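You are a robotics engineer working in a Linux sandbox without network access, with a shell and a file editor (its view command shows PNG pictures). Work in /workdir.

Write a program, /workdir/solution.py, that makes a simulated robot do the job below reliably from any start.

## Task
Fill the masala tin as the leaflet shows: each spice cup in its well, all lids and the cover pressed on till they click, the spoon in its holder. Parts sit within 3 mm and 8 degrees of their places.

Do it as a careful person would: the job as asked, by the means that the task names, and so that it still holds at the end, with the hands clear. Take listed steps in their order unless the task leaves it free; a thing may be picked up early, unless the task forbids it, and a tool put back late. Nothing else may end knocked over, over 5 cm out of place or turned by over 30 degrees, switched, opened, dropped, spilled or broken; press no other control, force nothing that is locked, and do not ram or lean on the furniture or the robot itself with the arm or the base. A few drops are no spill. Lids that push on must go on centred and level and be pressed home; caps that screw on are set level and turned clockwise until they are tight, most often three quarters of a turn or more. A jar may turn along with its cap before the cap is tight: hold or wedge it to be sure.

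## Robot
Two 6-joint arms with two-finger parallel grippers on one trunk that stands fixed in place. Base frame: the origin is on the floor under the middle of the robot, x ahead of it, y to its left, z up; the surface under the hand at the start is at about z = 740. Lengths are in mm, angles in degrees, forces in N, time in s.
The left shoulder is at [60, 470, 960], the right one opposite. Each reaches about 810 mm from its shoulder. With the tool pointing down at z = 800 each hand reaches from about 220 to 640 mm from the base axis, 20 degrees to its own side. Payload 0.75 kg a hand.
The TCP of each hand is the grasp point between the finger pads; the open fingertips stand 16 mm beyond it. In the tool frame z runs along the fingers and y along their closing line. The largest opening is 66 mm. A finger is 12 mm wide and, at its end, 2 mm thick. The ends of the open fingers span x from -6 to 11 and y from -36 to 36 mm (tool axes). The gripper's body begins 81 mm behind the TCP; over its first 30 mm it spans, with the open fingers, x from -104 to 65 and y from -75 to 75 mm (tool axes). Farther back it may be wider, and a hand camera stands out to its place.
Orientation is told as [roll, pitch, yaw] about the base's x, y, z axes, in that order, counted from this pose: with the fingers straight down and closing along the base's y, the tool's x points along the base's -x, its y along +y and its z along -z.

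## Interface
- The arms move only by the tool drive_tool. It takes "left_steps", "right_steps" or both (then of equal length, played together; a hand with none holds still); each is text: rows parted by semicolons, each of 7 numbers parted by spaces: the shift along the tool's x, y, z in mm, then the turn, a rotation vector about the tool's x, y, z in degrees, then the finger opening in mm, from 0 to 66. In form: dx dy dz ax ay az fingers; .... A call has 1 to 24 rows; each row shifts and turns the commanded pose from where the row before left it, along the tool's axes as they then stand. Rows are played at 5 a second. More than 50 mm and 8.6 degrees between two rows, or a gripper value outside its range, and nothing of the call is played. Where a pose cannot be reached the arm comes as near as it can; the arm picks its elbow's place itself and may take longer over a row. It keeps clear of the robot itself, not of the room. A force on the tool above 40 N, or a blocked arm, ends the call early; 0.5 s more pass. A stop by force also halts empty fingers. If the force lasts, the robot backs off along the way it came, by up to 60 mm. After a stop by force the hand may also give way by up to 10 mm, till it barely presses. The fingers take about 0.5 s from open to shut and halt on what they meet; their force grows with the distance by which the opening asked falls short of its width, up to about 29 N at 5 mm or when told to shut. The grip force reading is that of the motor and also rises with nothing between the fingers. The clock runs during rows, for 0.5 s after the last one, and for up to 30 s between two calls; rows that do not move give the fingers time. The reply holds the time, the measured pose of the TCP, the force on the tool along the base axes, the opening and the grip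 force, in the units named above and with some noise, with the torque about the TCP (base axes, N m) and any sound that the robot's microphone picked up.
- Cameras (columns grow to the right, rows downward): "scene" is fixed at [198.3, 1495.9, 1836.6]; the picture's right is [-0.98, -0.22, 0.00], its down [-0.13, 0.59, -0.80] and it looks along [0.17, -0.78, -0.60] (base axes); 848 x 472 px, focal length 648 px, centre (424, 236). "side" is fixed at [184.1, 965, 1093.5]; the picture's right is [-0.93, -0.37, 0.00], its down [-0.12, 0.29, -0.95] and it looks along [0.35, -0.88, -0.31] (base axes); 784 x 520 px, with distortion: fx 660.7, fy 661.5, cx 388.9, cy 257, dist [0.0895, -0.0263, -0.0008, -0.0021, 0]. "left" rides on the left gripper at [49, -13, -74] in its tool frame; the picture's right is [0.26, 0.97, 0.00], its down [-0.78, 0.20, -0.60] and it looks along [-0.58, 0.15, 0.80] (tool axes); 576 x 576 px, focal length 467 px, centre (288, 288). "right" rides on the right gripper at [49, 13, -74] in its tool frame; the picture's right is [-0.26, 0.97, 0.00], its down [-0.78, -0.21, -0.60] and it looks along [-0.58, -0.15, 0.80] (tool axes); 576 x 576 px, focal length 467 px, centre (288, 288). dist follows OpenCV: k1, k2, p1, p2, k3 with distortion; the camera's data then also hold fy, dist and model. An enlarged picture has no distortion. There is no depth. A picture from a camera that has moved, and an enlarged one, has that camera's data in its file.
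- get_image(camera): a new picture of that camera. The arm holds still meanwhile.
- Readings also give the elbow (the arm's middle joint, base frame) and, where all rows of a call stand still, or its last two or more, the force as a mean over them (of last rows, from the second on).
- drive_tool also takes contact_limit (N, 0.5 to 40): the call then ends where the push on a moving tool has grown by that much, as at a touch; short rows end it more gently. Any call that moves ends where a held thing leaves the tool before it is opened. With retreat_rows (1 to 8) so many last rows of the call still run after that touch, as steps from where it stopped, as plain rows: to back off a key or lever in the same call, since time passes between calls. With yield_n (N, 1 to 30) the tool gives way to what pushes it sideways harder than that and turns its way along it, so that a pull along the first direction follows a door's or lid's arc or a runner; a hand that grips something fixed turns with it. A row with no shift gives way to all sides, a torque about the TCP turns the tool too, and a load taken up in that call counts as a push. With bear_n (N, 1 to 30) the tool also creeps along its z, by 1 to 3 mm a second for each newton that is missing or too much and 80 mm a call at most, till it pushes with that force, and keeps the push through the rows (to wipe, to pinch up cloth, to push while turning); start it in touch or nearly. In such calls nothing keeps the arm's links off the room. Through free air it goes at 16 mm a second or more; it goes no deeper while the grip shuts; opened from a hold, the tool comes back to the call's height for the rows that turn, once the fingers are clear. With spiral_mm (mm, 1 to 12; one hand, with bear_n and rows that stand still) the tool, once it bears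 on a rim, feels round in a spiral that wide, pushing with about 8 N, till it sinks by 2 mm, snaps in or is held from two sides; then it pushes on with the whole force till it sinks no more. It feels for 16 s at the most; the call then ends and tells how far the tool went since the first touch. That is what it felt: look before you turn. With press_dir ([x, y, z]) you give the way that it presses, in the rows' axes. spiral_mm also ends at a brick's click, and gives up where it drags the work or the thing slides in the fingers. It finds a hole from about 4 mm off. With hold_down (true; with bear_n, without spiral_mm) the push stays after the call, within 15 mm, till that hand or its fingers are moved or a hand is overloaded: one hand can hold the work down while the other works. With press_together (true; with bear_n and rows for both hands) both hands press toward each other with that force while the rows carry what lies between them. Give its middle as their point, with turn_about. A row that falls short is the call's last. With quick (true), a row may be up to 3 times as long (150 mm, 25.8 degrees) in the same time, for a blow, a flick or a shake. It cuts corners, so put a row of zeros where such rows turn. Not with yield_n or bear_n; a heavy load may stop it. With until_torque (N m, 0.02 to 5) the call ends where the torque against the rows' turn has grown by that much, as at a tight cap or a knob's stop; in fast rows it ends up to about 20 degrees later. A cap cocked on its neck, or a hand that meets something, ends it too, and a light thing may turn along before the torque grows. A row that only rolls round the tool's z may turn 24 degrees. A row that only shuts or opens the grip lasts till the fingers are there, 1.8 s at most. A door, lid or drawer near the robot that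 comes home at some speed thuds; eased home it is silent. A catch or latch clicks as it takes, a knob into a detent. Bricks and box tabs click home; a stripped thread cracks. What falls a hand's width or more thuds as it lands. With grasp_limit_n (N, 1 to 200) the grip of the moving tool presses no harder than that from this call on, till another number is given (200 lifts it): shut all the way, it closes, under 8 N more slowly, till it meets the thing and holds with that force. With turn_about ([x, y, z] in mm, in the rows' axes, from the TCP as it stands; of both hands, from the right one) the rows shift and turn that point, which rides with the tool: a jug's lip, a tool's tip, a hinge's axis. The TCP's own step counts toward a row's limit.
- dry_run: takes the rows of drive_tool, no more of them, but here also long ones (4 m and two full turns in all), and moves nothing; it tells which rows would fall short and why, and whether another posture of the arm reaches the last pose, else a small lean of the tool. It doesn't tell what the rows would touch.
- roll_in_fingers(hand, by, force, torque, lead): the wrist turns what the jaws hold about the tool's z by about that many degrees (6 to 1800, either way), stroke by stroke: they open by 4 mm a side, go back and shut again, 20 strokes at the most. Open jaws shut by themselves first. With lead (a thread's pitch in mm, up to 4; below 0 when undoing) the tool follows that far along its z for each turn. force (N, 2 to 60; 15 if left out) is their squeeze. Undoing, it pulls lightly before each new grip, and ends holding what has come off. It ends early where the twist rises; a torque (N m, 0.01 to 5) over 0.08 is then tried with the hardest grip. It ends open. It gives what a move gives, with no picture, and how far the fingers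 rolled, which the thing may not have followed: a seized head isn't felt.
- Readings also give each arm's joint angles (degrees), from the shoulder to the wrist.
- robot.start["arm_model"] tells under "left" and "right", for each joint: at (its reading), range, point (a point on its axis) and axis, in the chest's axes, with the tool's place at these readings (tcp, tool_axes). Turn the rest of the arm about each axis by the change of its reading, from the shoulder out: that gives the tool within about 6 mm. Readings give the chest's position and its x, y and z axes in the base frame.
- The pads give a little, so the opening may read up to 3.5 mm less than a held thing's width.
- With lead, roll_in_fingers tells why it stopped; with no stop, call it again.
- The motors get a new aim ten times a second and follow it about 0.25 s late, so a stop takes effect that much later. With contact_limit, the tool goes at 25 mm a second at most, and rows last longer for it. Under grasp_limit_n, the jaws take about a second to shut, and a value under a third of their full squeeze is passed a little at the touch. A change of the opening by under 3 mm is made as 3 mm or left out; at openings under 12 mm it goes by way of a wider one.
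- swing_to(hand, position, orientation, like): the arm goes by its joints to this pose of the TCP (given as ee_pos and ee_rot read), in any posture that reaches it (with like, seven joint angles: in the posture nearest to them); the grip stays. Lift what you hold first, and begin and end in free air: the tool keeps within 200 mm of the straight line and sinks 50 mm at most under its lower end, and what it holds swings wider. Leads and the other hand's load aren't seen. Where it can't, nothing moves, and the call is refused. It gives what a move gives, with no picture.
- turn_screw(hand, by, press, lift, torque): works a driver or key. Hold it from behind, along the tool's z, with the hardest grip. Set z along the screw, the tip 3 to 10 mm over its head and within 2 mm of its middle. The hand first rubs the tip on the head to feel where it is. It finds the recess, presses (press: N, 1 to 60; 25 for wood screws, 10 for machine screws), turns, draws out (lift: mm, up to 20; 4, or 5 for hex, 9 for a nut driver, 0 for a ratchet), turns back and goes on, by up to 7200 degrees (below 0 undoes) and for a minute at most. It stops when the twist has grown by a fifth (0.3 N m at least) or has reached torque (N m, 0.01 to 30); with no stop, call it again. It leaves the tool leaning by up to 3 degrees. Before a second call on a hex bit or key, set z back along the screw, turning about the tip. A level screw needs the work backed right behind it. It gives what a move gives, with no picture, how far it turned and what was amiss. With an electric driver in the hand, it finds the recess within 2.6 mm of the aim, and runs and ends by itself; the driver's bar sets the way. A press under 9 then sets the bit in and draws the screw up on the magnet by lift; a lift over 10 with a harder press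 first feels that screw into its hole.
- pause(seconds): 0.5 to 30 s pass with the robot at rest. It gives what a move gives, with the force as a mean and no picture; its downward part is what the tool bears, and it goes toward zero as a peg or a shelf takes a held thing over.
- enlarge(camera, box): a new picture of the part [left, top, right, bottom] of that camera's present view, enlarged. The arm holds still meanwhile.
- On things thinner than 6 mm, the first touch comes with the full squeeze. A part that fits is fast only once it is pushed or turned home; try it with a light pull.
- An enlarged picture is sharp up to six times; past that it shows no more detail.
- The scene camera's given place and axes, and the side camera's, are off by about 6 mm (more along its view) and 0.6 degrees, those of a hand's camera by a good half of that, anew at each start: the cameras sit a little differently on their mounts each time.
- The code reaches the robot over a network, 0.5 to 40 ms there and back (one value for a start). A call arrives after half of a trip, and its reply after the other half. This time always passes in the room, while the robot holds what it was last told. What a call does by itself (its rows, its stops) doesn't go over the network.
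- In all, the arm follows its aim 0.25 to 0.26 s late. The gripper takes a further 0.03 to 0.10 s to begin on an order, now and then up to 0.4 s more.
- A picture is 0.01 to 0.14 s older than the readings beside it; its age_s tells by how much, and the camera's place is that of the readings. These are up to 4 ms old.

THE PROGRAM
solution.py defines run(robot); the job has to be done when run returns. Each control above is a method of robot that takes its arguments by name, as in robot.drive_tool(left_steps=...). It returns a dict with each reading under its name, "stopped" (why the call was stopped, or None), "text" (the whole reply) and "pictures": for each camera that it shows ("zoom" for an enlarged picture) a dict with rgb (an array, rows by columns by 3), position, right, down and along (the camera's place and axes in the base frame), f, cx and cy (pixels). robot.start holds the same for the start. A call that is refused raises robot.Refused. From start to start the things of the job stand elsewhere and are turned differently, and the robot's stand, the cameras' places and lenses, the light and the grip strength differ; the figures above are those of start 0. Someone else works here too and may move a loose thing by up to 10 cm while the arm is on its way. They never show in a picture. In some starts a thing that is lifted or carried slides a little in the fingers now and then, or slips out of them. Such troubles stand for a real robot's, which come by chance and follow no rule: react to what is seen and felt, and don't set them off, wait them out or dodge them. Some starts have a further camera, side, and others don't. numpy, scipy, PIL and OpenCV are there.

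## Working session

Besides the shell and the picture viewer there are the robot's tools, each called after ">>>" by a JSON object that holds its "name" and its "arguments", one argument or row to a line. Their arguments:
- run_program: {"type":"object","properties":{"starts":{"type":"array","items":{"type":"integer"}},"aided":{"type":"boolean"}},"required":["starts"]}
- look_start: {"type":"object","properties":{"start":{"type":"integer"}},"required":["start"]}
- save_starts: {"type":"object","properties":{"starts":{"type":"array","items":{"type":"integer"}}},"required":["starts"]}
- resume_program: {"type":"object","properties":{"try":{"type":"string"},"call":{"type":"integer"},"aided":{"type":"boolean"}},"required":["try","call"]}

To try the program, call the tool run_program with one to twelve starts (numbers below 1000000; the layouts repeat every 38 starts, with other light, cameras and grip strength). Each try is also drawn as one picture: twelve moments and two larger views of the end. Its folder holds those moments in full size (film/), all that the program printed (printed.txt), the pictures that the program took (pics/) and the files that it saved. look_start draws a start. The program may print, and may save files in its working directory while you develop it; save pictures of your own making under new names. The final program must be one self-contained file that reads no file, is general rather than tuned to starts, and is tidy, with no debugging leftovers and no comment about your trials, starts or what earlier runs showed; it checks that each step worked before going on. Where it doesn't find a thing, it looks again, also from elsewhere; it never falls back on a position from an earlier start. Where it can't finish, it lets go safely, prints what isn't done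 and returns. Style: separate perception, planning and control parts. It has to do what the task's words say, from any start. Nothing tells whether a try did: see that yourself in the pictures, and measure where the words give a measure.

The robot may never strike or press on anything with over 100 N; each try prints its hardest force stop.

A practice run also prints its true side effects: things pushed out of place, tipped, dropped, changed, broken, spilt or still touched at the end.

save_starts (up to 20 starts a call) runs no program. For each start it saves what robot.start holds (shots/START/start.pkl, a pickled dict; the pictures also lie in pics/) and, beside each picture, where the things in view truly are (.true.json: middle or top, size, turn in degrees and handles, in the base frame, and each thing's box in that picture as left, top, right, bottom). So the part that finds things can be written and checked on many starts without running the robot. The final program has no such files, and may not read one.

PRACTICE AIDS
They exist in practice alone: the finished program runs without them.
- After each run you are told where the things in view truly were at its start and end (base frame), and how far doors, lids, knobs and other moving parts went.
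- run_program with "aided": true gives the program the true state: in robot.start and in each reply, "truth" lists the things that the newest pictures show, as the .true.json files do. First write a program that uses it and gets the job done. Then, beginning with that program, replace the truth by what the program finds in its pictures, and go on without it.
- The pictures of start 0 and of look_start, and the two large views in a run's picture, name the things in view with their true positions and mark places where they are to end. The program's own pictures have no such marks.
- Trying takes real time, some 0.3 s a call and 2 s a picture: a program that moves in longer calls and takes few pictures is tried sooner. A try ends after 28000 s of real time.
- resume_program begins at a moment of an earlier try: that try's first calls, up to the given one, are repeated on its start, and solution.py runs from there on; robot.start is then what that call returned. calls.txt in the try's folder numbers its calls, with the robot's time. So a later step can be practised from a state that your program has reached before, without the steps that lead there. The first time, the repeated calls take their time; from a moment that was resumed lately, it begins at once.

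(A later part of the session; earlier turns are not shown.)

```bash
cd /workdir && cat src/20_perception.py src/22_shapes.py
```

```text
# =============================================================================
# Perception
# =============================================================================

ANY, DARK, GREY, BRASS, STEEL = range(5)  # how the inside of an outline differs from its outside

# What a shut finger and its carriage hide from the hand's camera (tool axes).
FINGER_PARTS = [np.array([[7.7, 0, 17], [7.7, 2, 17], [-2.5, 0, 17], [-28, 7, -55], [19.5, 31, -45], [25, 6, -45]]),
                np.array([[x, y, z] for y in (7, 40) for x, z in ((17, -36), (26, -44), (27, -70), (-20, -70))])]

WOOD = np.float32([156, 126, 88])
CELL = 2.0
GRID = np.stack(np.meshgrid(np.arange(150, 950, CELL), np.arange(-800, 800, CELL), [0], indexing='ij'), -1)[:, :, 0]


class View:
    """A picture from a hand camera, with the joint readings that it was taken at."""

    def __init__(self, picture, joints, width, model):
        self.rgb, self.focal = picture['rgb'], picture['f']
        self.centre = np.array([picture['cx'], picture['cy']]) - 0.5
        self.joints, self.width, self.model = joints, width, model
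        self.place()

    def place(self):
        """Sets the camera's pose, and what the fingers hide, from the arm's present model."""
        self.tool = self.model.tool(self.joints)
        self.pose = self.tool @ self.model.mount
        self.open = np.pad(np.ones(np.subtract(self.rgb.shape[:2], 6), np.uint8), 3)
        for side, part in itertools.product((-1, 1), FINGER_PARTS):
            self.hide(at(self.tool, (part + [0, self.width / 2, 0]) * [1, side, 1]))

    def hide(self, points):
        hull = cv2.convexHull(self.project(points).clip(-3e4, 3e4).astype(np.int32))
        self.open = cv2.polylines(cv2.fillConvexPoly(self.open.copy(), hull, 0), [hull], True, 0, 6)

    def from_tool(self):
        """The same view with the tool's axes in the place of the base frame."""
        view = copy.copy(self)
        view.tool, view.pose = np.eye(4), self.model.mount
        return view

    def project(self, points):
        local = at(inverse(self.pose), points)
        return self.centre + self.focal * local[..., :2] / np.maximum(local[..., 2:], 1.0)

    def on_plane(self, pixels, height):
        rays = np.c_[(pixels - self.centre) / self.focal, np.ones(len(pixels))] @ self.pose[:3, :3].T
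        return at(self.pose) + rays * (height - self.pose[2, 3]) / np.minimum(rays[:, 2:], -1e-3)

    def shows(self, pixels):
        column, row = np.moveaxis(np.clip(np.rint(pixels), 0, len(self.open) - 1).astype(int), -1, 0)
        return self.open[row, column] > 0

    @functools.lru_cache(maxsize=6)
    def smooth(self, sigma):
        return cv2.GaussianBlur(self.rgb.astype(np.float32), (0, 0), sigma)

    def colours(self, pixels):
        return cv2.remap(self.smooth(0.8), pixels.astype(np.float32), None, cv2.INTER_LINEAR,
                         borderMode=cv2.BORDER_REPLICATE) * self.model.camera_gains

    def from_above(self, height):
        """The picture laid on the grid at a height, and the cells that it shows."""
        pixels = self.project(GRID + UP * height)
        steep = norm(GRID[..., :2] - self.pose[:2, 3], axis=-1) < 1.4 * (self.pose[2, 3] - height)
        return self.colours(pixels), self.shows(pixels) & steep


def white_balance(views):
    """The gains that give the table's wood its usual colour in a camera's views."""
    colours = np.vstack([colours[shown] for colours, shown in (view.from_above(TABLE) for view in views)])
    warmth = np.log((colours[:, 0] + 3) / (colours[:, 2] + 3))
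    return WOOD / np.median(colours[warmth > np.percentile(warmth, 80) - 0.15], 0)


def off_colour(colours, tint):
    """Below 1 for colours that may be a tint in light or shade."""
    return norm(np.log((colours + 3) / np.add(tint, 3)) @ [[3, 0, 0.42], [-3, -2, 0.42], [0, 2, 0.42]], axis=-1)


def camera_pose(picture):
    u, _, v = np.linalg.svd(np.stack([picture['right'], picture['down'], picture['along']], 1))
    return frame(picture['position'], u @ v)


# ---- Outlines: rows of a point, a tangent (anticlockwise as seen) and a kind of edge.

def ring(radius, height, count=32, centre=(0, 0, 0)):
    return towards(np.arange(count) * 360 / count) * radius + UP * height + centre


def circle(radius, height, count, kind=ANY, centre=(0, 0, 0)):
    return np.c_[ring(radius, height, count, centre), np.cross(UP, ring(1, 0, count)), np.full(count, kind)]


def hole(radius, height, count, kind=ANY, centre=(0, 0, 0)):
    return circle(radius, height, count, kind, centre) * [1, 1, 1, -1, -1, -1, 1]


def lathe(*profile):
    return np.vstack([ring(radius, height) for radius, height in profile])


def silhouette(body, eye, count, kind):
    """The outline of a convex body."""
    local = (body - eye) @ swing(-UP, body.mean(0) - eye)
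    corners = body[cv2.convexHull((-local[:, :2] / local[:, 2:]).astype(np.float32), returnPoints=False)[:, 0]]
    sides = np.roll(corners, -1, 0) - corners
    lengths = np.maximum(norm(np.cross(sides, unit(corners - eye)), axis=1), 1e-6)
    ends = np.cumsum(lengths)
    marks = (np.arange(count) + 0.5) / count * ends[-1]
    i = np.searchsorted(ends, marks)
    points = corners[i] + sides[i] * (1 - (ends[i] - marks) / lengths[i])[:, None]
    return np.c_[points, unit(sides[i]), np.full(count, kind)]


def clear_of(outline, eye, body):
    """What a convex body in front of an outline leaves to be seen of it."""
    edge = silhouette(body, eye, 24, ANY)
    return outline[np.any((outline[:, :3] - eye) @ np.cross(edge[:, :3] - eye, edge[:, 3:6]).T > 0, 1)]


def sight_at(outline, eye, height):
    """Where the lines of sight to an outline cross a height."""
    points = outline[:, :3]
    part = np.clip((height - points[:, 2:]) / np.maximum(eye[2] - points[:, 2:], 1.0), 0, 1)
    return (points + (eye - points) * part)[:, :2]


def not_behind(outline, eye, centre, radius, height):
    """What an upright cylinder leaves to be seen of an outline."""
    start = outline[:, :2] - centre[:2]
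    way = sight_at(outline, eye, height) - outline[:, :2]
    part = np.clip(-np.sum(start * way, 1) / np.maximum(np.sum(way * way, 1), 1e-9), 0, 1)
    return outline[(norm(start + way * part[:, None], axis=1) > radius) | (outline[:, 2] >= height)]


# ---- Fitting outlines to pictures

class Sighting:
    """A fitted pose. Support is the share of the outline in view that lies on edges."""

    def __init__(self, pose, support=0.0, share=0.0, information=None):
        self.pose, self.support, self.share, self.information = pose, support, share, information
        self.score = support * min(share / 0.5, 1.0)

    def good(self, support, share=0.3):
        return self.support >= support and self.share >= share


def plainest(sightings, most):
    return sorted(sightings, key=lambda seen: -seen.score)[:most]


def edges_across(view, pixels, normals, kinds, reach):
    """For each place on lines across an outline: the nearest edge's offset and its strength."""
    offsets = np.arange(-reach - 2, reach + 3)
    lines = pixels[:, None] + offsets[:, None] * normals[:, None]
    along = normals[:, None, ::-1] * [1.3, -1.3]
    colours = view.colours(np.vstack([lines - along, lines, lines + along])).reshape(3, *lines.shape[:2], 3).mean(0)
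    red, green, blue = np.moveaxis(colours, -1, 0)
    grey = colours.mean(-1)
    cues = np.stack([grey, colours.max(-1), 200 * colours.std(-1) / (grey + 20), 120 * blue / (green + red + 20),
                     -colours.min(-1)])
    cue = cues[kinds, np.arange(len(kinds))]
    slope = np.where(kinds[:, None] == ANY, norm(colours[:, 2:] - colours[:, :-2], axis=-1) / 1.7,
                     cue[:, 2:] - cue[:, :-2]) / 2
    before, here, after = slope[:, :-2], slope[:, 1:-1], slope[:, 2:]
    peaks = (here > before) & (here >= after) & (here > 0.9) & view.shows(lines[:, 2:-2])
    peaks &= here > 0.15 * cv2.dilate(np.ascontiguousarray(here), np.ones((1, 11), np.uint8))
    places = offsets[2:-2] + 0.5 * (after - before) / np.maximum(2 * here - before - after, 1e-6)
    strength = np.where(peaks, here / (np.abs(here) + np.array([2.0, 3.0, 0.8, 1.0, 3.0])[kinds, None]), 0)
    index = np.arange(2 * reach + 1)
    left = np.maximum.accumulate(np.where(peaks, index, -999), 1)
    right = np.minimum.accumulate(np.where(peaks, index, 999)[:, ::-1], 1)[:, ::-1]
    nearest = np.clip(np.where(index - left <= right - index, left, right), 0, 2 * reach)
    return np.take_along_axis(np.where(peaks, places, 0), nearest, 1), np.take_along_axis(strength, nearest, 1)


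def lay_over(shape, view, pose):
    """The outline in a picture: pixels, normals, kinds, their shifts with the pose, and the share in view."""
    outline = shape(at(inverse(pose) @ view.pose))
    pixels = view.project(at(pose, outline[:, :3]))
    shown = view.shows(pixels)
    outline, pixels = outline[shown], pixels[shown]
    points = outline[:, :3]
    ways = np.array([outline[:, 3:6], *(0 * points + axis for axis in np.eye(3)),
                     *(np.cross(np.radians(axis), points) for axis in np.eye(3))])
    flow = (view.project(at(pose, points + 0.01 * ways)) - pixels) * 100
    normals = unit(flow[0][:, ::-1] * [-1, 1])
    return pixels, normals, outline[:, 6].astype(int), np.sum(flow[1:] * normals, -1).T, shown.mean()


def fit(shape, views, guess, spread, starts=100):
    """The pose near a guess at which a shape's outline lies best on the edges in some views.

    The spread tells how far the guess may be off, in shifts and turns about its own axes.
    """
    spread = np.maximum(np.asarray(spread, float), 1e-3)
    random = np.random.default_rng(0)
    found = np.zeros(6)
    for scope, count in ((1.0, starts), (0.3, starts // 3), (0.0, 1)):
        pose = nudged(guess, found * spread)
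        laid = [(view, *lay_over(shape, view, pose)) for view in views]
        laid = [entry for entry in laid if len(entry[1]) > 8]
        if not laid:
            return Sighting(guess)
        slopes = np.vstack([entry[4] for entry in laid]) * spread
        width = scope * np.percentile(norm(slopes, axis=1), 75)
        reach = int(np.clip(3 * width, 6, 90))
        places, strength = map(np.vstack, zip(*(edges_across(*entry[:4], reach) for entry in laid)))
        products = (slopes[:, :, None] * slopes[:, None]).reshape(-1, 36)
        steps = scope * random.standard_normal((count, 6))
        steps[0] = 0
        rows = np.arange(len(slopes))
        for tolerance in np.r_[np.geomspace(max(width / 2, 1.5), 1.0, 8), 1.0]:
            moved = steps @ slopes.T
            columns = np.clip(np.rint(moved).astype(int) + reach, 0, 2 * reach)
            misses = places[rows, columns] - moved
            merit = strength[rows, columns] / (1 + (misses / (1.8 * tolerance)) ** 2) ** 2
            weights = merit / (2 * tolerance) ** 2
            information = (weights @ products).reshape(-1, 6, 6)
            pull = (weights * misses) @ slopes - (steps + found)
            steps = steps + np.linalg.solve(information + np.eye(6), pull[..., None])[..., 0]
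        best = np.argmax(merit.sum(1) - 0.5 * np.sum((steps + found) ** 2, 1))
        found = found + steps[best]
    return Sighting(nudged(guess, found * spread), merit[best].mean(), max(entry[5] for entry in laid),
                    information[best] / np.outer(spread, spread))


def best_fit(shape, view, guesses, spread, starts=24):
    best = max((fit(shape, [view], guess, spread, starts) for guess in guesses), key=lambda seen: seen.score)
    return fit(shape, [view], best.pose, np.multiply(spread, 0.6), starts)


def borne_out(shape, views, pose):
    """A pose's support in all the views that show its place."""
    sightings = [fit(shape, [view], pose, (2.5, 2.5, 2.5, 2.5, 2.5, 0), 18) for view in views]
    return np.average([0.4] + [seen.support for seen in sightings],
                      weights=[0.7] + [seen.share ** 2 for seen in sightings])


def edges_in(view):
    """The pixels on a picture's edges, and the ways that the edges run."""
    smooth = view.smooth(1.0)
    dx, dy = cv2.Sobel(smooth, -1, 1, 0), cv2.Sobel(smooth, -1, 0, 1)
    edges = cv2.Canny(dx.astype(np.int16), dy.astype(np.int16), 16, 36, L2gradient=True)
    rows, columns = np.nonzero(edges * view.open)
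    channel = np.argmax(np.hypot(dx[rows, columns], dy[rows, columns]), 1)
    return np.c_[columns, rows], unit(np.c_[-dy[rows, columns, channel], dx[rows, columns, channel]])


def scan(thing, view, attitudes, heights, most, step=3, tile=48):
    """Rough sightings all over a picture: where a thing's colour shows and its outline runs along edges."""
    def sector(ways):
        return np.rint(np.arctan2(ways[:, 1], ways[:, 0]) * 16 / np.pi).astype(int) % 16

    def over_tile(corner, layers, offsets):
        cells = np.clip(np.rint(offsets / step).astype(int) + 2 * tile, 0, 4 * tile) + corner
        return tiles[layers, cells[:, 1], cells[:, 0]].sum(0) / (len(cells) + 3)

    pixels, ways = edges_in(view)
    free = np.ones((16, *view.open.shape), np.uint8)
    for slack in (-1, 0, 1):
        free[(sector(ways) + slack) % 16, pixels[:, 1], pixels[:, 0]] = 0
    misses = np.array([cv2.distanceTransform(layer, cv2.DIST_L2, 3) / 5 for layer in free]
                      + [off_colour(view.smooth(1.0) * view.model.camera_gains, thing.tint)], np.float32)
    merits = np.pad(np.exp(-misses[:, ::step, ::step].clip(0, 5) ** 2), [(0, 0)] + 2 * [(2 * tile, 2 * tile)])
    tiles = np.lib.stride_tricks.sliding_window_view(merits, (tile, tile), (1, 2))
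    places = collections.defaultdict(list)
    for corner in np.array(list(itertools.product(range(0, len(view.open) // step, tile), repeat=2))):
        middle = (corner + tile / 2) * step
        spots = np.vstack([view.on_plane(middle[None], height) for height in heights])
        distances = norm(spots - at(view.pose), axis=1)
        for pose in frame(spots.mean(0)) @ attitudes if distances.mean() < 650 else ():
            eye = at(inverse(pose) @ view.pose)
            outline, marks = thing.outline(eye)[::2], view.project(at(pose, thing.marks(eye)[::2])) - middle
            here, ahead = (view.project(at(pose, outline[:, :3] + t * outline[:, 3:6])) - middle for t in (0, 0.1))
            for height, scale in zip(heights, distances.mean() / distances):
                scores = over_tile(corner, sector(ahead - here), scale * here)
                scores += over_tile(corner, -1, scale * marks) / 2
                pixel = (divmod(np.argmax(scores), tile)[::-1] + corner) * step
                shift = view.on_plane(pixel[None], height)[0] - spots.mean(0)
                places[tuple(pixel // 30)].append(Sighting(shifted(pose, shift), scores.max(), 1.0))
    return plainest([seen for place in places.values() for seen in plainest(place, 10)], most)


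def circles_in(view, radius, height, most):
    """Middles of level circles of a radius at a height, the plainest first."""
    pixels, along = edges_in(view)
    points = view.on_plane(pixels, height)
    ways = view.on_plane(pixels + along, height) - points
    across = np.cross(unit(ways), UP) * radius
    cell, corner = np.sqrt(radius) / 2, at(view.pose)[:2] - 700
    lines = np.arange(0, 1400, cell)
    votes = sum(np.histogram2d(*(middles[:, :2] - corner).T, (lines, lines),
                               weights=np.minimum(norm(ways, axis=1), 1.5))[0]
                for middles in (points + across, points - across))
    votes = cv2.GaussianBlur(votes, (0, 0), 1.5) * 2.25 / radius
    peaks = np.argwhere((votes == cv2.dilate(votes, np.ones((11, 11)))) & (votes > 0.15))
    peaks = sorted(peaks, key=lambda peak: -votes[tuple(peak)])[:most]
    return [np.r_[corner + (peak + 0.5) * cell, height] for peak in peaks]


def distinct(spots):
    """The indices of the spots that don't repeat an earlier one."""
    return [i for i, spot in enumerate(spots) if all(norm(spot - other) > 6 for other in spots[:i])]


def dark_spots(view, height, most):
    """Middles of dark spots about as wide as a knob, the darkest first."""
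    colours, shown = view.from_above(height)
    shade = cv2.morphologyEx(np.log(colours.max(-1) + 10), cv2.MORPH_BLACKHAT, np.ones((17, 17), np.uint8))
    shade = cv2.GaussianBlur(cv2.morphologyEx(shade, cv2.MORPH_OPEN, np.ones((4, 4), np.uint8)), (0, 0), 2.5)
    peaks = (shade == cv2.dilate(shade, np.ones((15, 15)))) & (shade > 0.1) & shown
    return list(GRID[peaks][np.argsort(-shade[peaks])[:most]] + UP * height)


# ---- The things of the job

WAITING, CARRIED, ARRIVED, LOWERED, SEATED, FALLEN = range(6)

TUMBLES = np.array([frame(axes=about_z(angle) @ about_x(slant)) for slant in range(0, 181, 15)
                    for angle in np.linspace(0, 360, int(24 * np.sin(np.radians(slant))) + 1, endpoint=False)])


class Thing:
    """Stands upright along its own z, within a cylinder of a radius that reaches below and above its origin."""
    name, radius, below, above = '', 0.0, 0.0, 0.0
    attitudes = [np.eye(3)] + [turn(15 * towards(angle)) for angle in range(0, 360, 60)]
    spread = (4, 4, 4, 4, 4, 0)
    least_support = 0.5
    close = (170, 200, 240, 300)  # distances for a close look

    def __init__(self):
        self.pose, self.state = None, WAITING
        self.middle = UP * (self.above - self.below) / 2

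    def outline(self, eye):
        raise NotImplementedError

    def outline_under_hand(self, eye):
        return self.outline(eye)

    def marks(self, eye):
        """Points that show the thing's tint."""
        return (self.opaque[0][::4] + self.opaque[0].mean(0)) / 2

    def spots(self, view):
        """Where a view may show the thing's origin while it stands upright."""
        raise NotImplementedError

    def sight(self, view, spot):
        """The thing as a view shows it near a spot; None if it isn't there."""
        attitudes = self.attitudes + ([self.pose[:3, :3]] if self.state == FALLEN else [])
        seen = best_fit(self.outline, view, [frame(spot, axes) for axes in attitudes], self.spread)
        return seen if seen.good(self.least_support, 0.45) else None

    @functools.lru_cache(maxsize=64)
    def sightings(self, view, fallen):
        """All that has the thing's shape in a view: upright or, if it may have fallen, lying any way."""
        found = [self.sight(view, spot) for spot in self.spots(view)]
        if fallen:
            rough = scan(self, view, TUMBLES @ frame(-self.middle), TABLE + np.array([12, 40, 68]), 150)
            for reach in (7, 4):
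                rough = [fit(self.outline, [view], seen.pose, [reach] * 5 + [0], 30) for seen in rough]
                rough = plainest([seen for seen in rough if self.unlikeness(view, seen.pose) < 1
                                  and at(seen.pose, self.body)[:, 2].min() > TABLE - 12], 80)
                rough = [rough[i] for i in distinct([at(seen.pose, [UP * 30, -UP * 30]) for seen in rough])][:16]
            found += rough
        return [seen for seen in found if seen and seen.good(self.least_support, 0.45)]

    def colour(self, view, pose):
        pixels = view.project(at(pose, self.marks(at(inverse(pose) @ view.pose))))
        pixels = pixels[view.shows(pixels)]
        return np.median(view.colours(pixels[None])[0], 0) if len(pixels) >= 12 else np.zeros(3)

    def unlikeness(self, view, pose):
        """Above 1 for something else with the same outline."""
        return off_colour(self.colour(view, pose), self.tint) / 2.5 if self.state == FALLEN else 0.0


class Cup(Thing):
    """Origin in the middle of the rim."""
    radius, below, above = 27.0, 36.0, 0.0
    tubes = [(0, 27, 0)]
    body = lathe((27, 0), (27, -14), (25.2, -36))
    opaque = [body]
    tints = {'cardamom': (100, 114, 61), 'rock salt': (160, 154, 148), 'chilli': (114, 42, 36),
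             'turmeric': (152, 113, 32), 'cumin': (82, 61, 44), 'rose petal': (138, 68, 90), 'mustard': (48, 44, 42)}

    def __init__(self, spice):
        super().__init__()
        self.name, self.tint = spice + ' cup', self.tints[spice]

    def outline(self, eye):
        spice = circle(25.8, -13.5, 40)
        band = np.vstack([circle(27, -5.4, 40), circle(27, -14.1, 40)])
        parts = [band[self.facing(band, eye)], spice[self.through_mouth(spice, eye, 24)]]
        if self.state != FALLEN or unit(eye)[2] > 0.75:
            parts += [circle(27, 0, 40, STEEL), hole(25.8, 0, 40, STEEL)]
        if self.state == FALLEN:
            rim, foot, sides = circle(27, 0, 40), circle(25.2, -35.8, 40), silhouette(self.body, eye, 48, ANY)
            parts += [rim[self.facing(rim, eye) | (eye[2] > 0)], sides[np.abs(sides[:, 5]) > 0.5],
                      foot[self.facing(foot, eye) | (eye[2] < -self.below)]]
        return np.vstack(parts)

    @staticmethod
    def facing(points, eye):
        return np.sum(unit(eye - points[:, :3])[:, :2] * points[:, :2], 1) > 8

    @staticmethod
    def through_mouth(points, eye, radius):
        return (norm(sight_at(points, eye, 0), axis=1) < radius) & (eye[2] > 0)

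    def marks(self, eye):
        spice, band = lathe((6, -13.5), (12, -13.5), (18, -13.5)), lathe((27, -8), (27, -9.8), (27, -11.5))
        return max(spice[self.through_mouth(spice, eye, 22)], band[self.facing(band, eye)], key=len)

    def spots(self, view):
        return circles_in(view, 26.5, TABLE + 41, 10)

    def unlikeness(self, view, pose):
        colour = self.colour(view, pose)
        own, least = off_colour(colour, self.tint), off_colour(colour, list(self.tints.values())).min()
        return own if np.isclose(own, least) else np.inf


class Lid(Thing):
    """Origin at the foot of the knob."""
    name, radius, below, above = 'lid', 28.0, 9.0, 13.0
    tint = (65, 65, 66)
    tubes = [(0, 28, 0), (0, 7.5, 13)]
    knob = lathe((6.5, 0), (7.5, 10.8), (6, 13))
    body = np.vstack([knob, lathe((28, -1), (24, -9))])
    opaque = [knob]

    def sight(self, view, spot):
        if self.state == SEATED:
            seen = best_fit(self.outline, view, [frame(spot)], (4, 4, 1, 2, 2, 0))
            return seen if seen.good(0.6) else None
        return super().sight(view, spot)

    def outline(self, eye):
        if self.state in (ARRIVED, LOWERED, SEATED):  # over steel the clear disc hardly shows
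            return silhouette(self.knob, eye, 48, DARK)
        edge = circle(28, -0.4, 36) if self.state == FALLEN else circle(28, -0.4, 56, GREY)
        disc = np.vstack([edge, circle(23.3, -3.2, 20)])
        return np.vstack([silhouette(self.knob, eye, 36, DARK), not_behind(disc, eye, np.zeros(3), 8, 13)])

    def spots(self, view):
        knobs = [spot - UP * 6 for spot in dark_spots(view, TABLE + 21, 20)]
        spots = knobs + circles_in(view, self.radius, TABLE + 15, 12)
        return [spots[i] for i in distinct(spots)]


class Cover(Thing):
    """Origin in the middle of the steel ring's top."""
    name, radius, below, above = 'cover', 102.0, 14.0, 20.0
    tint = (140, 105, 35)
    attitudes, spread = [np.eye(3)], (6, 6, 5, 2, 2, 0)
    close = (230, 280, 330)
    tubes = [(0, 102, 0), (0, 12.5, 20.5)]
    knob = lathe((9.6, 0), (12.5, 16.2), (11.1, 20.5))
    body = np.vstack([knob, lathe((102, 0), (102, -14))])
    opaque = [knob] + [lathe((83, 0), (103, 0), (103, -14)).reshape(3, 32, 3)[:, [i - 1, i]].reshape(6, 3)
                       for i in range(32)]

    def outline(self, eye):
        steel = np.vstack([circle(102, 0, 70), circle(84.25, 0, 70)])
        return np.vstack([steel, silhouette(self.knob, eye, 40, BRASS), circle(11.1, 20.5, 16)])

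    def spots(self, view):
        return circles_in(view, 84.25, TABLE + 21, 2) + circles_in(view, 102, TABLE + 21, 2)


class Spoon(Thing):
    """Origin in the middle of the bowl, which is wide along x and hollow towards -y."""
    name, radius, below, above = 'spoon', 11.0, 63.3, 14.0
    tint = Cover.tint
    attitudes, spread = [about_z(angle) for angle in range(0, 360, 45)], (4, 4, 3, 1.5, 1.5, 14)
    least_support = 0.53
    tubes = [(0, 11, 14)]
    handle = lathe((3.4, -63.3), (3.5, -22.3), (2, -13.3))
    bowl = np.vstack([ring(size, depth)[:, [0, 2, 1]] * [10.3, 1, 14]
                      for size, depth in ((1, -1.2), (0.75, 1.4), (0.4, 3))])
    stand = lathe((9, -63.3), (9, -45.3))
    body = np.vstack([handle, bowl])
    opaque = [handle, bowl]

    def outline(self, eye):
        if self.state == LOWERED:  # the cover may hide the rest
            return self.down_to(-36, eye)
        if self.state not in (WAITING, SEATED):
            return self.down_to(-np.inf, eye)
        outline = self.down_to(-41 if self.state == WAITING else -33, eye)
        outline[::2, 6] = BRASS
        stand = [clear_of(silhouette(self.stand, eye, 24, DARK), eye, self.handle)] if self.state == WAITING else []
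        return np.vstack([outline, *stand])

    def outline_under_hand(self, eye):
        """Without the stand, in which the spoon may lean."""
        return self.down_to({WAITING: -41, SEATED: -33}.get(self.state, -np.inf), eye)

    def down_to(self, height, eye):
        handle, end = silhouette(self.handle, eye, 48, ANY), circle(3.3, -self.below, 40)
        lower = np.vstack([handle[handle[:, 2] < -17], end[end[:, :2] @ unit(eye[:2]) > 1.5]])
        return np.vstack([clear_of(lower[lower[:, 2] > height], eye, self.bowl), silhouette(self.bowl, eye, 40, ANY)])

    def spots(self, view):
        return [spot + UP * 53 for spot in dark_spots(view, TABLE + 18, 12)]


class Tin(Thing):
    """Origin in the middle of its underside; x points to the spoon holder."""
    name, radius, below, above = 'tin', 98.0, 0.0, 64.0
    spread = (6, 6, 8, 2, 2, 5)
    least_support = 0.47
    tubes = [(96.7, 98, 64)]
    wells = np.vstack([np.zeros(3), 61.5 * towards(np.arange(30, 360, 60))])
    holder = np.array([116.0, 0.0, 36.0])
    seat_heights = {Cup: 40.0, Lid: 43.0, Cover: 66.5, Spoon: 71.8}

    def __init__(self):
        super().__init__()
        self.contents = {}  # things in their seats, with their poses in the tin's axes

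    @property
    def attitudes(self):
        yaw = 0 if self.pose is None else heading(self.pose[:3, 0])
        return [about_z(yaw + angle) for angle in range(-20, 31, 10)]

    def move(self, pose):
        self.pose = pose
        for thing, inside in self.contents.items():
            thing.pose = pose @ inside

    def seat(self, thing, well=0):
        """Where a thing belongs, in the tin's axes. A lid goes where its cup has come to stand."""
        place = self.holder if isinstance(thing, Spoon) else self.wells[well]
        if isinstance(thing, Lid):
            place = min(self.rims(), key=lambda rim: norm(rim - place))
        return frame([*place[:2], self.seat_heights[type(thing)]])

    def rims(self):
        return [at(inside) for thing, inside in self.contents.items() if isinstance(thing, Cup)]

    def outline(self, eye):
        rims = self.rims()
        empty = [well for well in self.wells if all(norm((rim - well)[:2]) > 10 for rim in rims)]
        inside = np.vstack([circle(*size, 20, ANY, well) for well in empty for size in ((28.4, 13.2), (28.8, 15.4))]
                           + [circle(radius, 0, 28, ANY, rim) for rim in rims for radius in (27, 25.8)])
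        for rim in rims:
            inside = not_behind(inside, eye, rim, 27.5, 39)
        covered = any(isinstance(thing, Cover) for thing in self.contents)
        inner, outer, top = (84.25, 102, self.seat_heights[Cover]) if covered else (96.7, 98, 64)
        return np.vstack([circle(outer, top, 90), circle(inner, top, 90), self.holder_outline(eye),
                          inside[norm(sight_at(inside, eye, top), axis=1) < inner - 2]])

    def spots(self, view):
        return [middle - UP * self.above for middle in circles_in(view, self.radius, TABLE + self.above, 2)]

    def holder_outline(self, eye):
        rings = (8.2, -1, 24, BRASS), (6, 0.5, 20, ANY), (4.3, -2.9, 16, DARK)
        return not_behind(np.vstack([circle(*size, self.holder) for size in rings]), eye, UP, 102, 66)


def finger_outline(width):
    """The edges of both open fingers, in the tool's axes."""
    corners = np.array([[-22.5, 5.7, -40], [-2.2, 0, 17], [7.5, 0.1, 17], [7.7, 2, 17], [13.4, 16, -13]])
    rows = []
    for a, b, count in ((1, 0, 16), (2, 1, 6), (3, 4, 12)):
        for t in np.linspace(0.12, 0.88, count):
            way = corners[b] - corners[a]
            rows.append(np.r_[corners[a] + t * way + [0, width / 2, 0], unit(way), DARK])
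    return np.vstack([rows, np.array(rows) * [1, -1, 1, -1, 1, -1, 1]])
```

```bash
cd /workdir && cat src/30_planning.py src/40_control.py
```

```text
# =============================================================================
# Planning
# =============================================================================

TRAVEL_HEIGHT = TABLE + 100  # above all things of the job
FINGERTIPS = np.array([2.5, 0.0, 16.0])
HALF_WIDTH = 725.0  # of the room that the hands may use
BULGES = np.array([(0, 55, -104, 40), (0, -55, -104, 40), (45, 15, -88, 30), (45, -15, -88, 30), (-84, 0, -112, 32),
                   (0, 0, -200, 45)])


class Hold(NamedTuple):
    """The fingers close across a thing's axis, and the hand leans about their closing line."""
    height: float  # of the grip, from the thing's origin
    bite: float  # how far the fingertips reach past the grip
    width: float  # the opening as it reads while the thing is held
    opening: float  # on the way to the grip
    release: float  # the opening that lets go
    squeeze: float  # N
    leans: tuple = tuple(range(-48, 49, 4))  # off the thing's axis
    sides: tuple = (0,)  # turns about the thing's axis


class Seating(NamedTuple):
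    entry: float  # how far the thing sinks from the mouth of its seat
    drop: float  # how far above its seat it is let go
    press: float  # N at the most, until it clicks


class Plan(NamedTuple):
    cost: float
    tool: np.ndarray  # the tool's pose at the grip
    held: np.ndarray  # the thing's pose in the tool's axes
    hold: Hold
    direct: bool  # or else by way of a free spot on the table, to be gripped anew there


# The first hold of each kind is the usual one; the second is for what has fallen.
ALL_ROUND = tuple(range(-164, 165, 4))
HOLDS = {Cup: [Hold(-5, 6, 53, 66, 58, 14), Hold(-18, 6, 53, 66, 66, 14, ALL_ROUND)],
         Lid: [Hold(10.8, 8, 13.5, 40, 26, 200), Hold(-1, 4, 55, 66, 66, 14, ALL_ROUND)],
         Cover: [Hold(16, 13, 23, 50, 45, 200)],
         Spoon: [Hold(0.7, 8, 4, 34, 24, 200, tuple(range(-48, 9, 4)), (0, 180)),
                 Hold(0, 3, 19.5, 40, 30, 200, tuple(range(-136, 137, 4)), (90, 270))]}
SEATINGS = {Cup: Seating(12, 2, 0), Lid: Seating(6, 0, 28), Cover: Seating(13, 1, 32), Spoon: Seating(28, 4, 0)}
DETOUR = 4.0  # the cost of a second grip
HOPELESS = 36.0


def hand_spheres(opening):
    """The hand as spheres in the tool's axes: x, y, z and radius."""
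    finger = [(2.5 + side * (4 + flare * h), opening / 2 + 1 + back * h, 16 - h, 1)
              for h in (0, 5, 10, 18, 26, 34, 42) for side in (-1, 1) for flare, back in ((0.33, 0), (0.2, 0.47))]
    half = np.array(finger + [(0, opening / 2 + 16, -60, 30), (0, 20, -104, 40)])
    return np.vstack([half, half * [1, -1, 1, 1], BULGES, (-50, 0, -112, 32), (0, 0, -150, 58), (0, 0, -190, 58)])


def spheres_at(tools, spheres):
    return np.swapaxes(tools[..., :3, :3] @ spheres[:, :3].T + tools[..., :3, 3:], -1, -2)


def clearance(beside, over):
    """Distance from a block, given how far a point is beside it and over it."""
    return np.hypot(np.maximum(beside, 0), np.maximum(over, 0)) + np.minimum(np.maximum(beside, over), 0)


def crowding(columns, tools, opening):
    """0 where the hand is well clear of the table and of some columns, and the more the nearer it comes."""
    spheres = hand_spheres(opening)
    x, y, z = np.moveaxis(spheres_at(tools, spheres), -1, 0)
    clear = z - TABLE - 2
    for column_x, column_y, inner, outer, top in columns:
        if x.min() - 160 < column_x < x.max() + 160 and y.min() - 160 < column_y < y.max() + 160:
            out = np.hypot(x - column_x, y - column_y)
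            within = np.hypot(tools[..., 0, 3:] - column_x, tools[..., 1, 3:] - column_y) < inner
            beside = np.where(within, np.maximum(out - outer - 20, inner - out), out - outer)
            clear = np.minimum(clear, clearance(beside, z - top))
    least = np.min(clear - spheres[:, 3], -1)
    return (np.maximum(6 - least, 0) / 4) ** 2 + np.maximum(14 - least, 0) / 40


def strain(model, tools):
    """How near tool poses come to the joints' limits, to dead points, to the robot and to the unseen room beside it.

    It is 0 when at ease, and infinite when beyond.
    """
    q = model.joints(tools)
    room = np.minimum(q - [-60, -60, 22, -130, 16, -168], [110, 68, 165, 130, 123, 168] - q) / [5, 5, 16, 60, 25, 15]
    points = spheres_at(tools, BULGES)
    body = np.minimum(clearance(points[..., 0] - 220, points[..., 2] - 832),
                      clearance(model.distance(points) - 110, points[..., 2] - 915))
    around = np.minimum((body - BULGES[:, 3] - 5) / 20, (HALF_WIDTH - np.abs(points[..., 1]) - BULGES[:, 3]) / 60)
    room = np.concatenate([room, around.min(-1, keepdims=True)], -1)
    return np.where(np.all(room > 0, -1), np.sum(np.clip(1 - room, 0, 1) ** 2, -1), np.inf)


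def effort(model, tools, joints):
    """The largest turn of a joint on the way to tool poses, in right angles."""
    return np.nan_to_num(np.abs(model.joints(tools) - joints), nan=1e3).max(-1) / 90


def awkwardness(arm, columns, tools, opening):
    """The cost of working at tool poses and of coming down to them."""
    model, above = arm.model, shifted(tools, UP * 90)
    costs = strain(model, tools) + strain(model, above) + 0.1 * effort(model, tools, arm.joints)
    costs[effort(model, tools, model.joints(above)) > 0.7] = np.inf
    within = np.isfinite(costs)
    if within.any():
        costs[within] += crowding(columns, tools[within], opening)
    return costs


class Grips:
    """All the grips of one hold on a thing, as poses of the tool in the thing's axes."""

    def __init__(self, thing, hold=None):
        self.thing, self.hold = thing, hold or HOLDS[type(thing)][0]
        self.round = not isinstance(thing, Spoon)
        self.leans, sides = np.array(list(itertools.product(self.hold.leans, self.hold.sides))).T
        pads = frame(UP * self.hold.bite - FINGERTIPS)
        self.tools = np.array([frame(UP * self.hold.height, about_z(side) @ about_y(lean) @ FINGERS_DOWN) @ pads
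                               for lean, side in zip(self.leans, sides)])
        if self.round:
            self.costs = (self.leans / np.where(self.leans > 0, 40, 30)) ** 2
        else:
            self.costs = (self.leans / 50) ** 2 + (self.leans < -30)

    def picking(self, arm, scene):
        """For each grip: its cost where the thing lies, and the tool's pose. Shutting fingers turn the spoon."""
        spins = np.arange(0, 360, 6) if self.round else np.arange(-36, 37, 4)
        tools = (self.thing.pose @ spun(spins))[:, None] @ self.tools
        costs = awkwardness(arm, scene.columns(but=[self.thing]), tools, self.hold.opening)
        costs += (2 * tools[..., 2, 1]) ** 4 + (0 if self.round else (spins[:, None] / 36) ** 2)
        return costs.min(0), tools[costs.argmin(0), np.arange(len(self.tools))]

    def placing(self, arm, scene, seat, held=None):
        """For each grip, or for the way the thing is held: the cost at a seat, and the turn on it."""
        spins = np.arange(-180, 180, 4 if self.round else 2)
        seats = shifted(seat, UP * SEATINGS[type(self.thing)].drop) @ spun(spins)
        tools = seats[:, None] @ (self.tools if held is None else inverse(held)[None])
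        costs = awkwardness(arm, scene.columns(but=[self.thing, *scene.under(seat)]), tools, self.hold.release)
        if self.round:  # from the outer side the camera sees more of the tin
            costs -= tools[..., :2, 0] @ (at(seat) - at(scene.tin.pose))[:2].clip(-62, 62) / 400
        else:
            costs += np.minimum((spins / 2.5) ** 2, 7 + np.abs(spins) / 90)[:, None]
        return costs.min(0) + (self.costs if held is None else 0), spins[costs.argmin(0)]


def plan_grip(arm, scene, thing, seat):
    """The best way for an arm to take a thing towards its seat."""
    plans = []
    for rank, hold in enumerate(HOLDS[type(thing)]):
        grips = Grips(thing, hold)
        picking, tools = grips.picking(arm, scene)
        ways = {}
        if rank == 0 or not grips.round:
            ways[True] = placing = grips.placing(arm, scene, seat)[0]
        detour = (1 if grips.round else 3) * DETOUR + rank + min(placing.min(), 5)
        ways[False] = detour + np.maximum(np.abs(grips.leans) - 40, 0) / 20
        for direct, onwards in ways.items():
            i = np.argmin(picking + onwards)
            plans.append(Plan(picking[i] + onwards[i], tools[i], inverse(grips.tools[i]), hold, direct))
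        if plans[0].cost < DETOUR:
            break
    return min(plans, key=lambda plan: plan.cost)


def approach(thing, plan):
    """The tool's pose over a grip, with the fingertips just clear of the thing."""
    closing = plan.tool[:3, 1]
    way = unit(UP - closing[2] * closing)
    top = np.max((at(thing.pose, thing.body) - at(thing.pose, UP * plan.hold.height)) @ way)
    return shifted(plan.tool, way * (top + plan.hold.bite + 10))


def share_out(arms, scene, lids, seats):
    """For each seat the lid that suits it best, all in all."""
    costs = np.full((len(seats), len(lids)), 1e3)
    for arm in arms:
        picking = np.array([Grips(lid).picking(arm, scene)[0] for lid in lids])
        placing = np.array([Grips(Lid()).placing(arm, scene, seat)[0] for seat in seats])
        costs = np.minimum(costs, np.min(placing[:, None] + picking, -1))
    note('lid costs', costs.round(1))  # DEV
    return {seat: lids[lid] for seat, lid in zip(*linear_sum_assignment(costs))}


def viewpoints(model, target, distances, pixel=(288, 200), focal=467.0):
    """Tool poses from which the hand's camera has a point at a pixel, and their lines of sight."""
    ray = model.mount[:3, :3] @ unit(np.r_[np.subtract(pixel, 288), focal])
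    angles = list(itertools.product(range(-48, 49, 8), range(-24, 25, 12), range(0, 360, 15)))
    turns = np.tile(frame(target), (len(angles), 1, 1))
    turns[:, :3, :3] = Rotation.from_euler('yxz', angles, degrees=True).as_matrix() @ FINGERS_DOWN
    tools = np.vstack([turns @ frame(-at(model.mount) - ray * distance) for distance in distances])
    tools = tools[np.isfinite(strain(model, tools))]
    return tools, tools[:, :3, :3] @ ray


def seat_in_view(model, tool, mouth):
    """The tool pose, moved towards its camera's side until that sees a seat's mouth."""
    tools = [shifted(tool, towards(heading(tool[:3, 0])) * shift) for shift in range(0, 121, 10)]
    rays = [unit(at(inverse(tool @ model.mount), mouth)) for tool in tools]
    return min(zip(tools, rays), key=lambda pair: strain(model, pair[0]) / 10 + max(-pair[1][1], 0.38))[0]


def lift_needed(scene, tools, spheres):
    """By how much tool poses have to be raised for the hand and its load to pass over everything."""
    x, y, z = np.moveaxis(spheres_at(tools, spheres), -1, 0)
    needed = np.full(z.shape, TRAVEL_HEIGHT)
    for column_x, column_y, _, outer, top in scene.easel[scene.easel[:, 0] < x.max() + 100]:
        near = np.hypot(x - column_x, y - column_y) < outer + spheres[:, 3] + 10
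        needed[near] = np.maximum(needed[near], top + 10)
    return np.max(needed + spheres[:, 3] - z, -1).clip(0)


def route(model, scene, start, goal, spheres, loaded):
    """Joint positions from one place to another: high enough, and without tipping a load more than need be."""
    parts = np.linspace(0, 1, int(np.abs(goal - start).max() / 2) + 3)
    tools = np.array([model.tool(start + (goal - start) * t) for t in parts])
    if loaded:
        ups = np.outer(1 - parts, tools[0, 2, :3]) + np.outer(parts, tools[-1, 2, :3])
        tools = np.array([frame(at(tool, -UP * model.HAND), swing(tool[:3, :3] @ up, UP) @ tool[:3, :3])
                          for tool, up in zip(tools, ups)]) @ frame(UP * model.HAND)
    tools[:, 2, 3] += lift_needed(scene, tools, spheres)
    tools = np.array([model.tool(start), *tools, model.tool(goal)])
    joints = model.joints(tools)
    usable = np.isfinite(joints).all(1)
    tools, joints = tools[usable], np.clip(joints[usable], model.LOWEST + 1.5, model.HIGHEST - 1.5)
    rows = np.cumsum([0] + [max(distance / 36, angle / 7.5) for distance, angle in map(gap, tools, tools[1:])])
    count = int(rows[-1]) + 1
    marks = np.r_[0.4, np.arange(1, count), count - 0.3, count] / count * rows[-1]
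    return np.array([np.interp(marks, rows, column) for column in joints.T]).T


def better_place_for_tin(models, scene):
    """The spot, with a clear straight way to it, where the arms reach the open tin best; None if it is to stay."""
    along = [scene.tin, *(thing for thing in scene.tin.contents if thing is not scene.cover)]
    if any(apart(thing.pose, scene.tin.pose) < Tin.radius for thing in scene.known(but=along)):
        return None
    here = at(scene.tin.pose)
    spots = np.vstack([here, GRID[::2, ::2][norm(GRID[::2, ::2, :2] - here[:2], axis=-1) < 300] + UP * TABLE])
    ways = here + np.linspace(0, 1, 16)[:, None, None] * (spots - here)
    holder = at(scene.tin.pose, Tin.holder) - here
    room = np.minimum(scene.room_at(ways, but=along) - Tin.radius, scene.room_at(ways + holder, but=along) - 8)
    free = (spots[:, 0] > scene.edge + Tin.radius) & (room[-1] > 10) & np.all(room >= np.minimum(room[0] - 2, 10), 0)
    left, right = (model.distance(spots) for model in models)
    costs = np.hypot(np.maximum(left - 500, 0), np.maximum(right - 540, 0)) + 0.02 * norm(spots - here, axis=1)
    best = np.argmin(np.where(free, costs, np.inf))
    note('tin place', here, spots[best], costs[0], costs[best], left[best], right[best])  # DEV
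    return spots[best] if free[best] and costs[0] > costs[best] + 25 else None


def drag_poses(arm, scene, spot):
    """Cost, start and end of a stroke in which the narrow fingers pull the tin to a spot by its inner wall."""
    tin = scene.tin
    stroke = frame(at(tin.pose), about_z(heading(spot - at(tin.pose))))
    hands = [(np.hypot(lean / 15, roll / 20), about_z(side) @ about_x(roll) @ about_y(lean) @ FINGERS_DOWN)
             for lean in range(-35, 36, 5) for roll in range(-32, 33, 8) for side in (0, 180)]
    starts = np.array([stroke @ frame([72, 0, Tin.above], axes) @ frame(UP * 16 - FINGERTIPS) for _, axes in hands])
    ends = shifted(starts, spot - at(tin.pose) + 14 * stroke[:3, 0])
    costs = [cost for cost, _ in hands] + awkwardness(arm, scene.columns(), starts, 14) + strain(arm.model, ends)
    i = np.argmin(costs)
    return costs[i], starts[i], ends[i]


def laying_pose(arm, scene):
    """The tool pose that sets an arm's load on the bare table, as upright as can be or, the spoon, as flat."""
    thing = arm.load
    hands = np.array([frame(axes=about_z(angle) @ about_y(lean) @ FINGERS_DOWN)
                      for angle in range(0, 360, 20) for lean in range(-52, 53, 4)])
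    bodies = spheres_at(hands @ arm.held, thing.body)
    hands[:, :3, 3] = -np.c_[bodies[..., :2].mean(1), bodies[..., 2].min(1) - 2]
    tilts = np.abs([tilt(pose) - 90 * isinstance(thing, Spoon) for pose in hands @ arm.held])
    spots = GRID[::16, ::16].reshape(-1, 3) + UP * TABLE
    room = np.minimum(scene.room_at(spots, but=[thing]), spots[:, 0] - scene.edge) - thing.radius
    costs = np.abs(arm.model.distance(spots) - 400) / 200 + np.maximum(60 - room, 0) / 40
    options = [(np.inf, None)]
    for i in [i for i in np.argsort(costs) if room[i] > 18][:50]:
        tools = shifted(hands, spots[i])
        totals = costs[i] + tilts / 10 + awkwardness(arm, scene.columns(but=[thing]), tools, 66)
        options.append((totals.min(), tools[totals.argmin()]))
    return min(options, key=lambda option: option[0])[1]


# =============================================================================
# Control
# =============================================================================


class Setback(Exception):
    """A step didn't work out; it may be tried again."""


class Arm:
    """Drives one arm in joint space, making up for the play that friction gives each joint."""

    STIFFNESS = np.array([2.2, 4.3, 4.3, 2.2, 2.2, 0.8])  # N m a degree

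    def __init__(self, robot, side):
        self.robot, self.side = robot, side
        self.nominal = ArmModel(side)
        self.read(robot.start)
        camera = inverse(self.nominal.tool(self.joints)) @ camera_pose(robot.start['pictures'][side])
        self.model = ArmModel(side, camera)
        self.bias = np.zeros(6)
        self.opening = 66.0
        self.load = self.held = None  # the thing in the fingers, and its pose in the tool's axes
        self.clicked = False
        self.anchor()

    def read(self, reply):
        self.reply = reply
        axes = Rotation.from_euler('xyz', reply[self.side + '_ee_rot'], degrees=True).as_matrix() @ FINGERS_DOWN
        self.joints = self.nominal.joints(frame(reply[self.side + '_ee_pos'], axes))
        self.width = reply[self.side + '_gripper_width']
        self.force = np.array(reply[self.side + '_wrist_force'])  # DEV

    @property
    def tool(self):
        return self.model.tool(self.joints)

    def look(self):
        reply = self.robot.get_image(camera=self.side)
        view = View(reply['pictures'][self.side], self.joints, self.width, self.model)
        log_view(view, reply)  # DEV
        return view

    def anchor(self):
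        """Rows only add to the commanded pose, which drifts; this sets it outright."""
        aim = self.joints + self.lead(self.joints, 0)
        tool = self.nominal.tool(aim)
        angles = Rotation.from_matrix(tool[:3, :3] @ FINGERS_DOWN).as_euler('xyz', degrees=True)
        try:
            self.read(self.robot.swing_to(hand=self.side, position=at(tool).tolist(), orientation=angles.tolist(),
                                          like=list(self.reply[self.side + '_joint angles'])))
            self.aim = aim
        except self.robot.Refused:
            note('ANCHOR REFUSED')  # DEV
            self.aim = self.joints

    def play(self, aims, opening=None, **options):
        """Sends joint aims as rows."""
        if opening is not None:
            self.opening = float(np.clip(opening, 0, 66))
        poses = [self.nominal.tool(self.aim)]
        for aim in aims:
            last, pose = poses[-1], self.nominal.tool(aim)
            distance, angle = gap(last, pose)
            count = int(max(distance / 49, angle / 8.5)) + 1
            poses += [blend(last, pose, (i + 1) / count) for i in range(count)]
        steps = [inverse(a) @ b for a, b in zip(poses, poses[1:])]
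        rows = [' '.join('%.4f' % v for v in (*at(s), *turn_vector(s[:3, :3]), self.opening)) for s in steps]
        for first in range(0, len(rows), 24):
            reply = self.robot.drive_tool(**{self.side + '_steps': ';'.join(rows[first:first + 24])}, **options)
            self.read(reply)
            trace(self, aims[-1])  # DEV
            self.clicked |= bool(re.search('heard:.*(snap|click)', reply['text']))
            if reply['stopped'] or self.side + ' hand out of reach' in reply['text']:
                self.anchor()
                raise Setback('the %s arm was stopped: %s' % (self.side, reply['stopped'] or 'out of reach'))
        self.aim = aims[-1]

    def lead(self, joints, way):
        """How far the aim has to be ahead of joints that move the given way (-1 to 1)."""
        lever = self.model.jacobian(joints, (10, 0, -130))[2]
        sag = [0, 0.1, -0.3, 0, 0.06, 0] + lever * [0, 0.143, 0.037, 0.23, 0.23, 0]
        friction = [0.16, 0.11, 0.72, 0.18, 0.19, 0.13] + np.abs(lever) * [0, 0.086, -0.08, 0, 0, 0]
        return sag + way * friction + self.bias

    def follow(self, path, opening=None, free=True, **options):
        """Moves through joint positions. After a move in free air the leads are trimmed."""
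        if not np.isfinite(path).all():
            raise Setback('a pose is beyond reach')
        aims, last, way = [], self.joints, np.zeros(6)
        for joints in path:
            way = np.clip(0.5 * way + (joints - last) / 0.15, -1, 1)
            aims.append(joints + self.lead(joints, way))
            last = joints
        self.play(aims, opening, **options)
        if free:
            self.bias = np.clip(self.bias + 0.5 * (path[-1] - self.joints), -0.8, 0.8)

    def line(self, goal, step=15.0, **options):
        """Moves the tool straight to a pose, slowing down at the end."""
        start = self.tool
        distance, angle = gap(start, goal)
        count = int(max(distance / step, angle / 6)) + 1
        parts = [*(np.arange(1, count) / count), 1 - 0.25 / count, 1]
        self.follow(self.model.joints(np.array([blend(start, goal, t) for t in parts])), **options)

    def settle(self, goal, point=(0, 0, 16), within=(1, 1, 2), tries=4):
        """Brings a point of the tool to its place at the goal, moving as few joints as will do."""
        scale, extra = np.r_[within, 1.2, 1.2, 2.5], np.zeros(6)
        for _ in range(tries):
            tool, before = self.tool, self.joints
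            error = np.r_[at(goal, point) - at(tool, point), turn_vector(goal[:3, :3] @ tool[:3, :3].T)] / scale
            if max(norm(error[:2]), abs(error[2]), norm(error[3:])) < 1:
                return
            step = sparse_step(self.model.jacobian(before, point) / scale[:, None], error)
            aim = before + step + self.lead(before, np.sign(step)) + extra
            self.play([(self.aim + 2 * aim) / 3, aim])
            extra += 0.4 * (before + step - self.joints)

    def rise(self, height, **options):
        self.line(self.model.raised(self.tool, height), **options)

    def fingers(self, opening, **options):
        """Opens or shuts the fingers, with the joints slack."""
        self.play([self.leaning(np.zeros(3))] * 2, opening, **options)
        self.play([self.aim])

    def press(self, most, point):
        """Pushes straight down, harder and harder, until something clicks; then eases off."""
        for force in np.linspace(8, most, 5):
            if not self.clicked:
                aim = self.leaning(-UP * force, point)
                self.play([(self.aim + aim) / 2, aim, aim])
        aim = self.leaning(np.zeros(3), point)
        self.play([(self.aim + aim) / 2, aim])

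    def leaning(self, force, point=(0, 0, 16)):
        """The aim at which a point of the tool, held where it is, pushes with a force."""
        torque = np.degrees(self.model.jacobian(self.joints, point)[:3].T @ force) / 1000
        return self.joints + torque / self.STIFFNESS + self.lead(self.joints, np.clip(torque, -1, 1))


def sparse_step(jacobian, error, scatter=0.08):
    """The joint step that mends an error best, given that each joint that moves ends a little off."""
    best, least = None, np.inf
    for chosen in itertools.product((0, 1), repeat=6):
        used = jacobian * chosen
        step = np.linalg.solve(used.T @ used + 0.05 * np.eye(6), used.T @ error)
        cost = np.sum((used @ step - error) ** 2) + np.sum((used * scatter) ** 2) + 0.02 * sum(chosen)
        if any(chosen) and cost < least:
            best, least = step, cost
    return best
```

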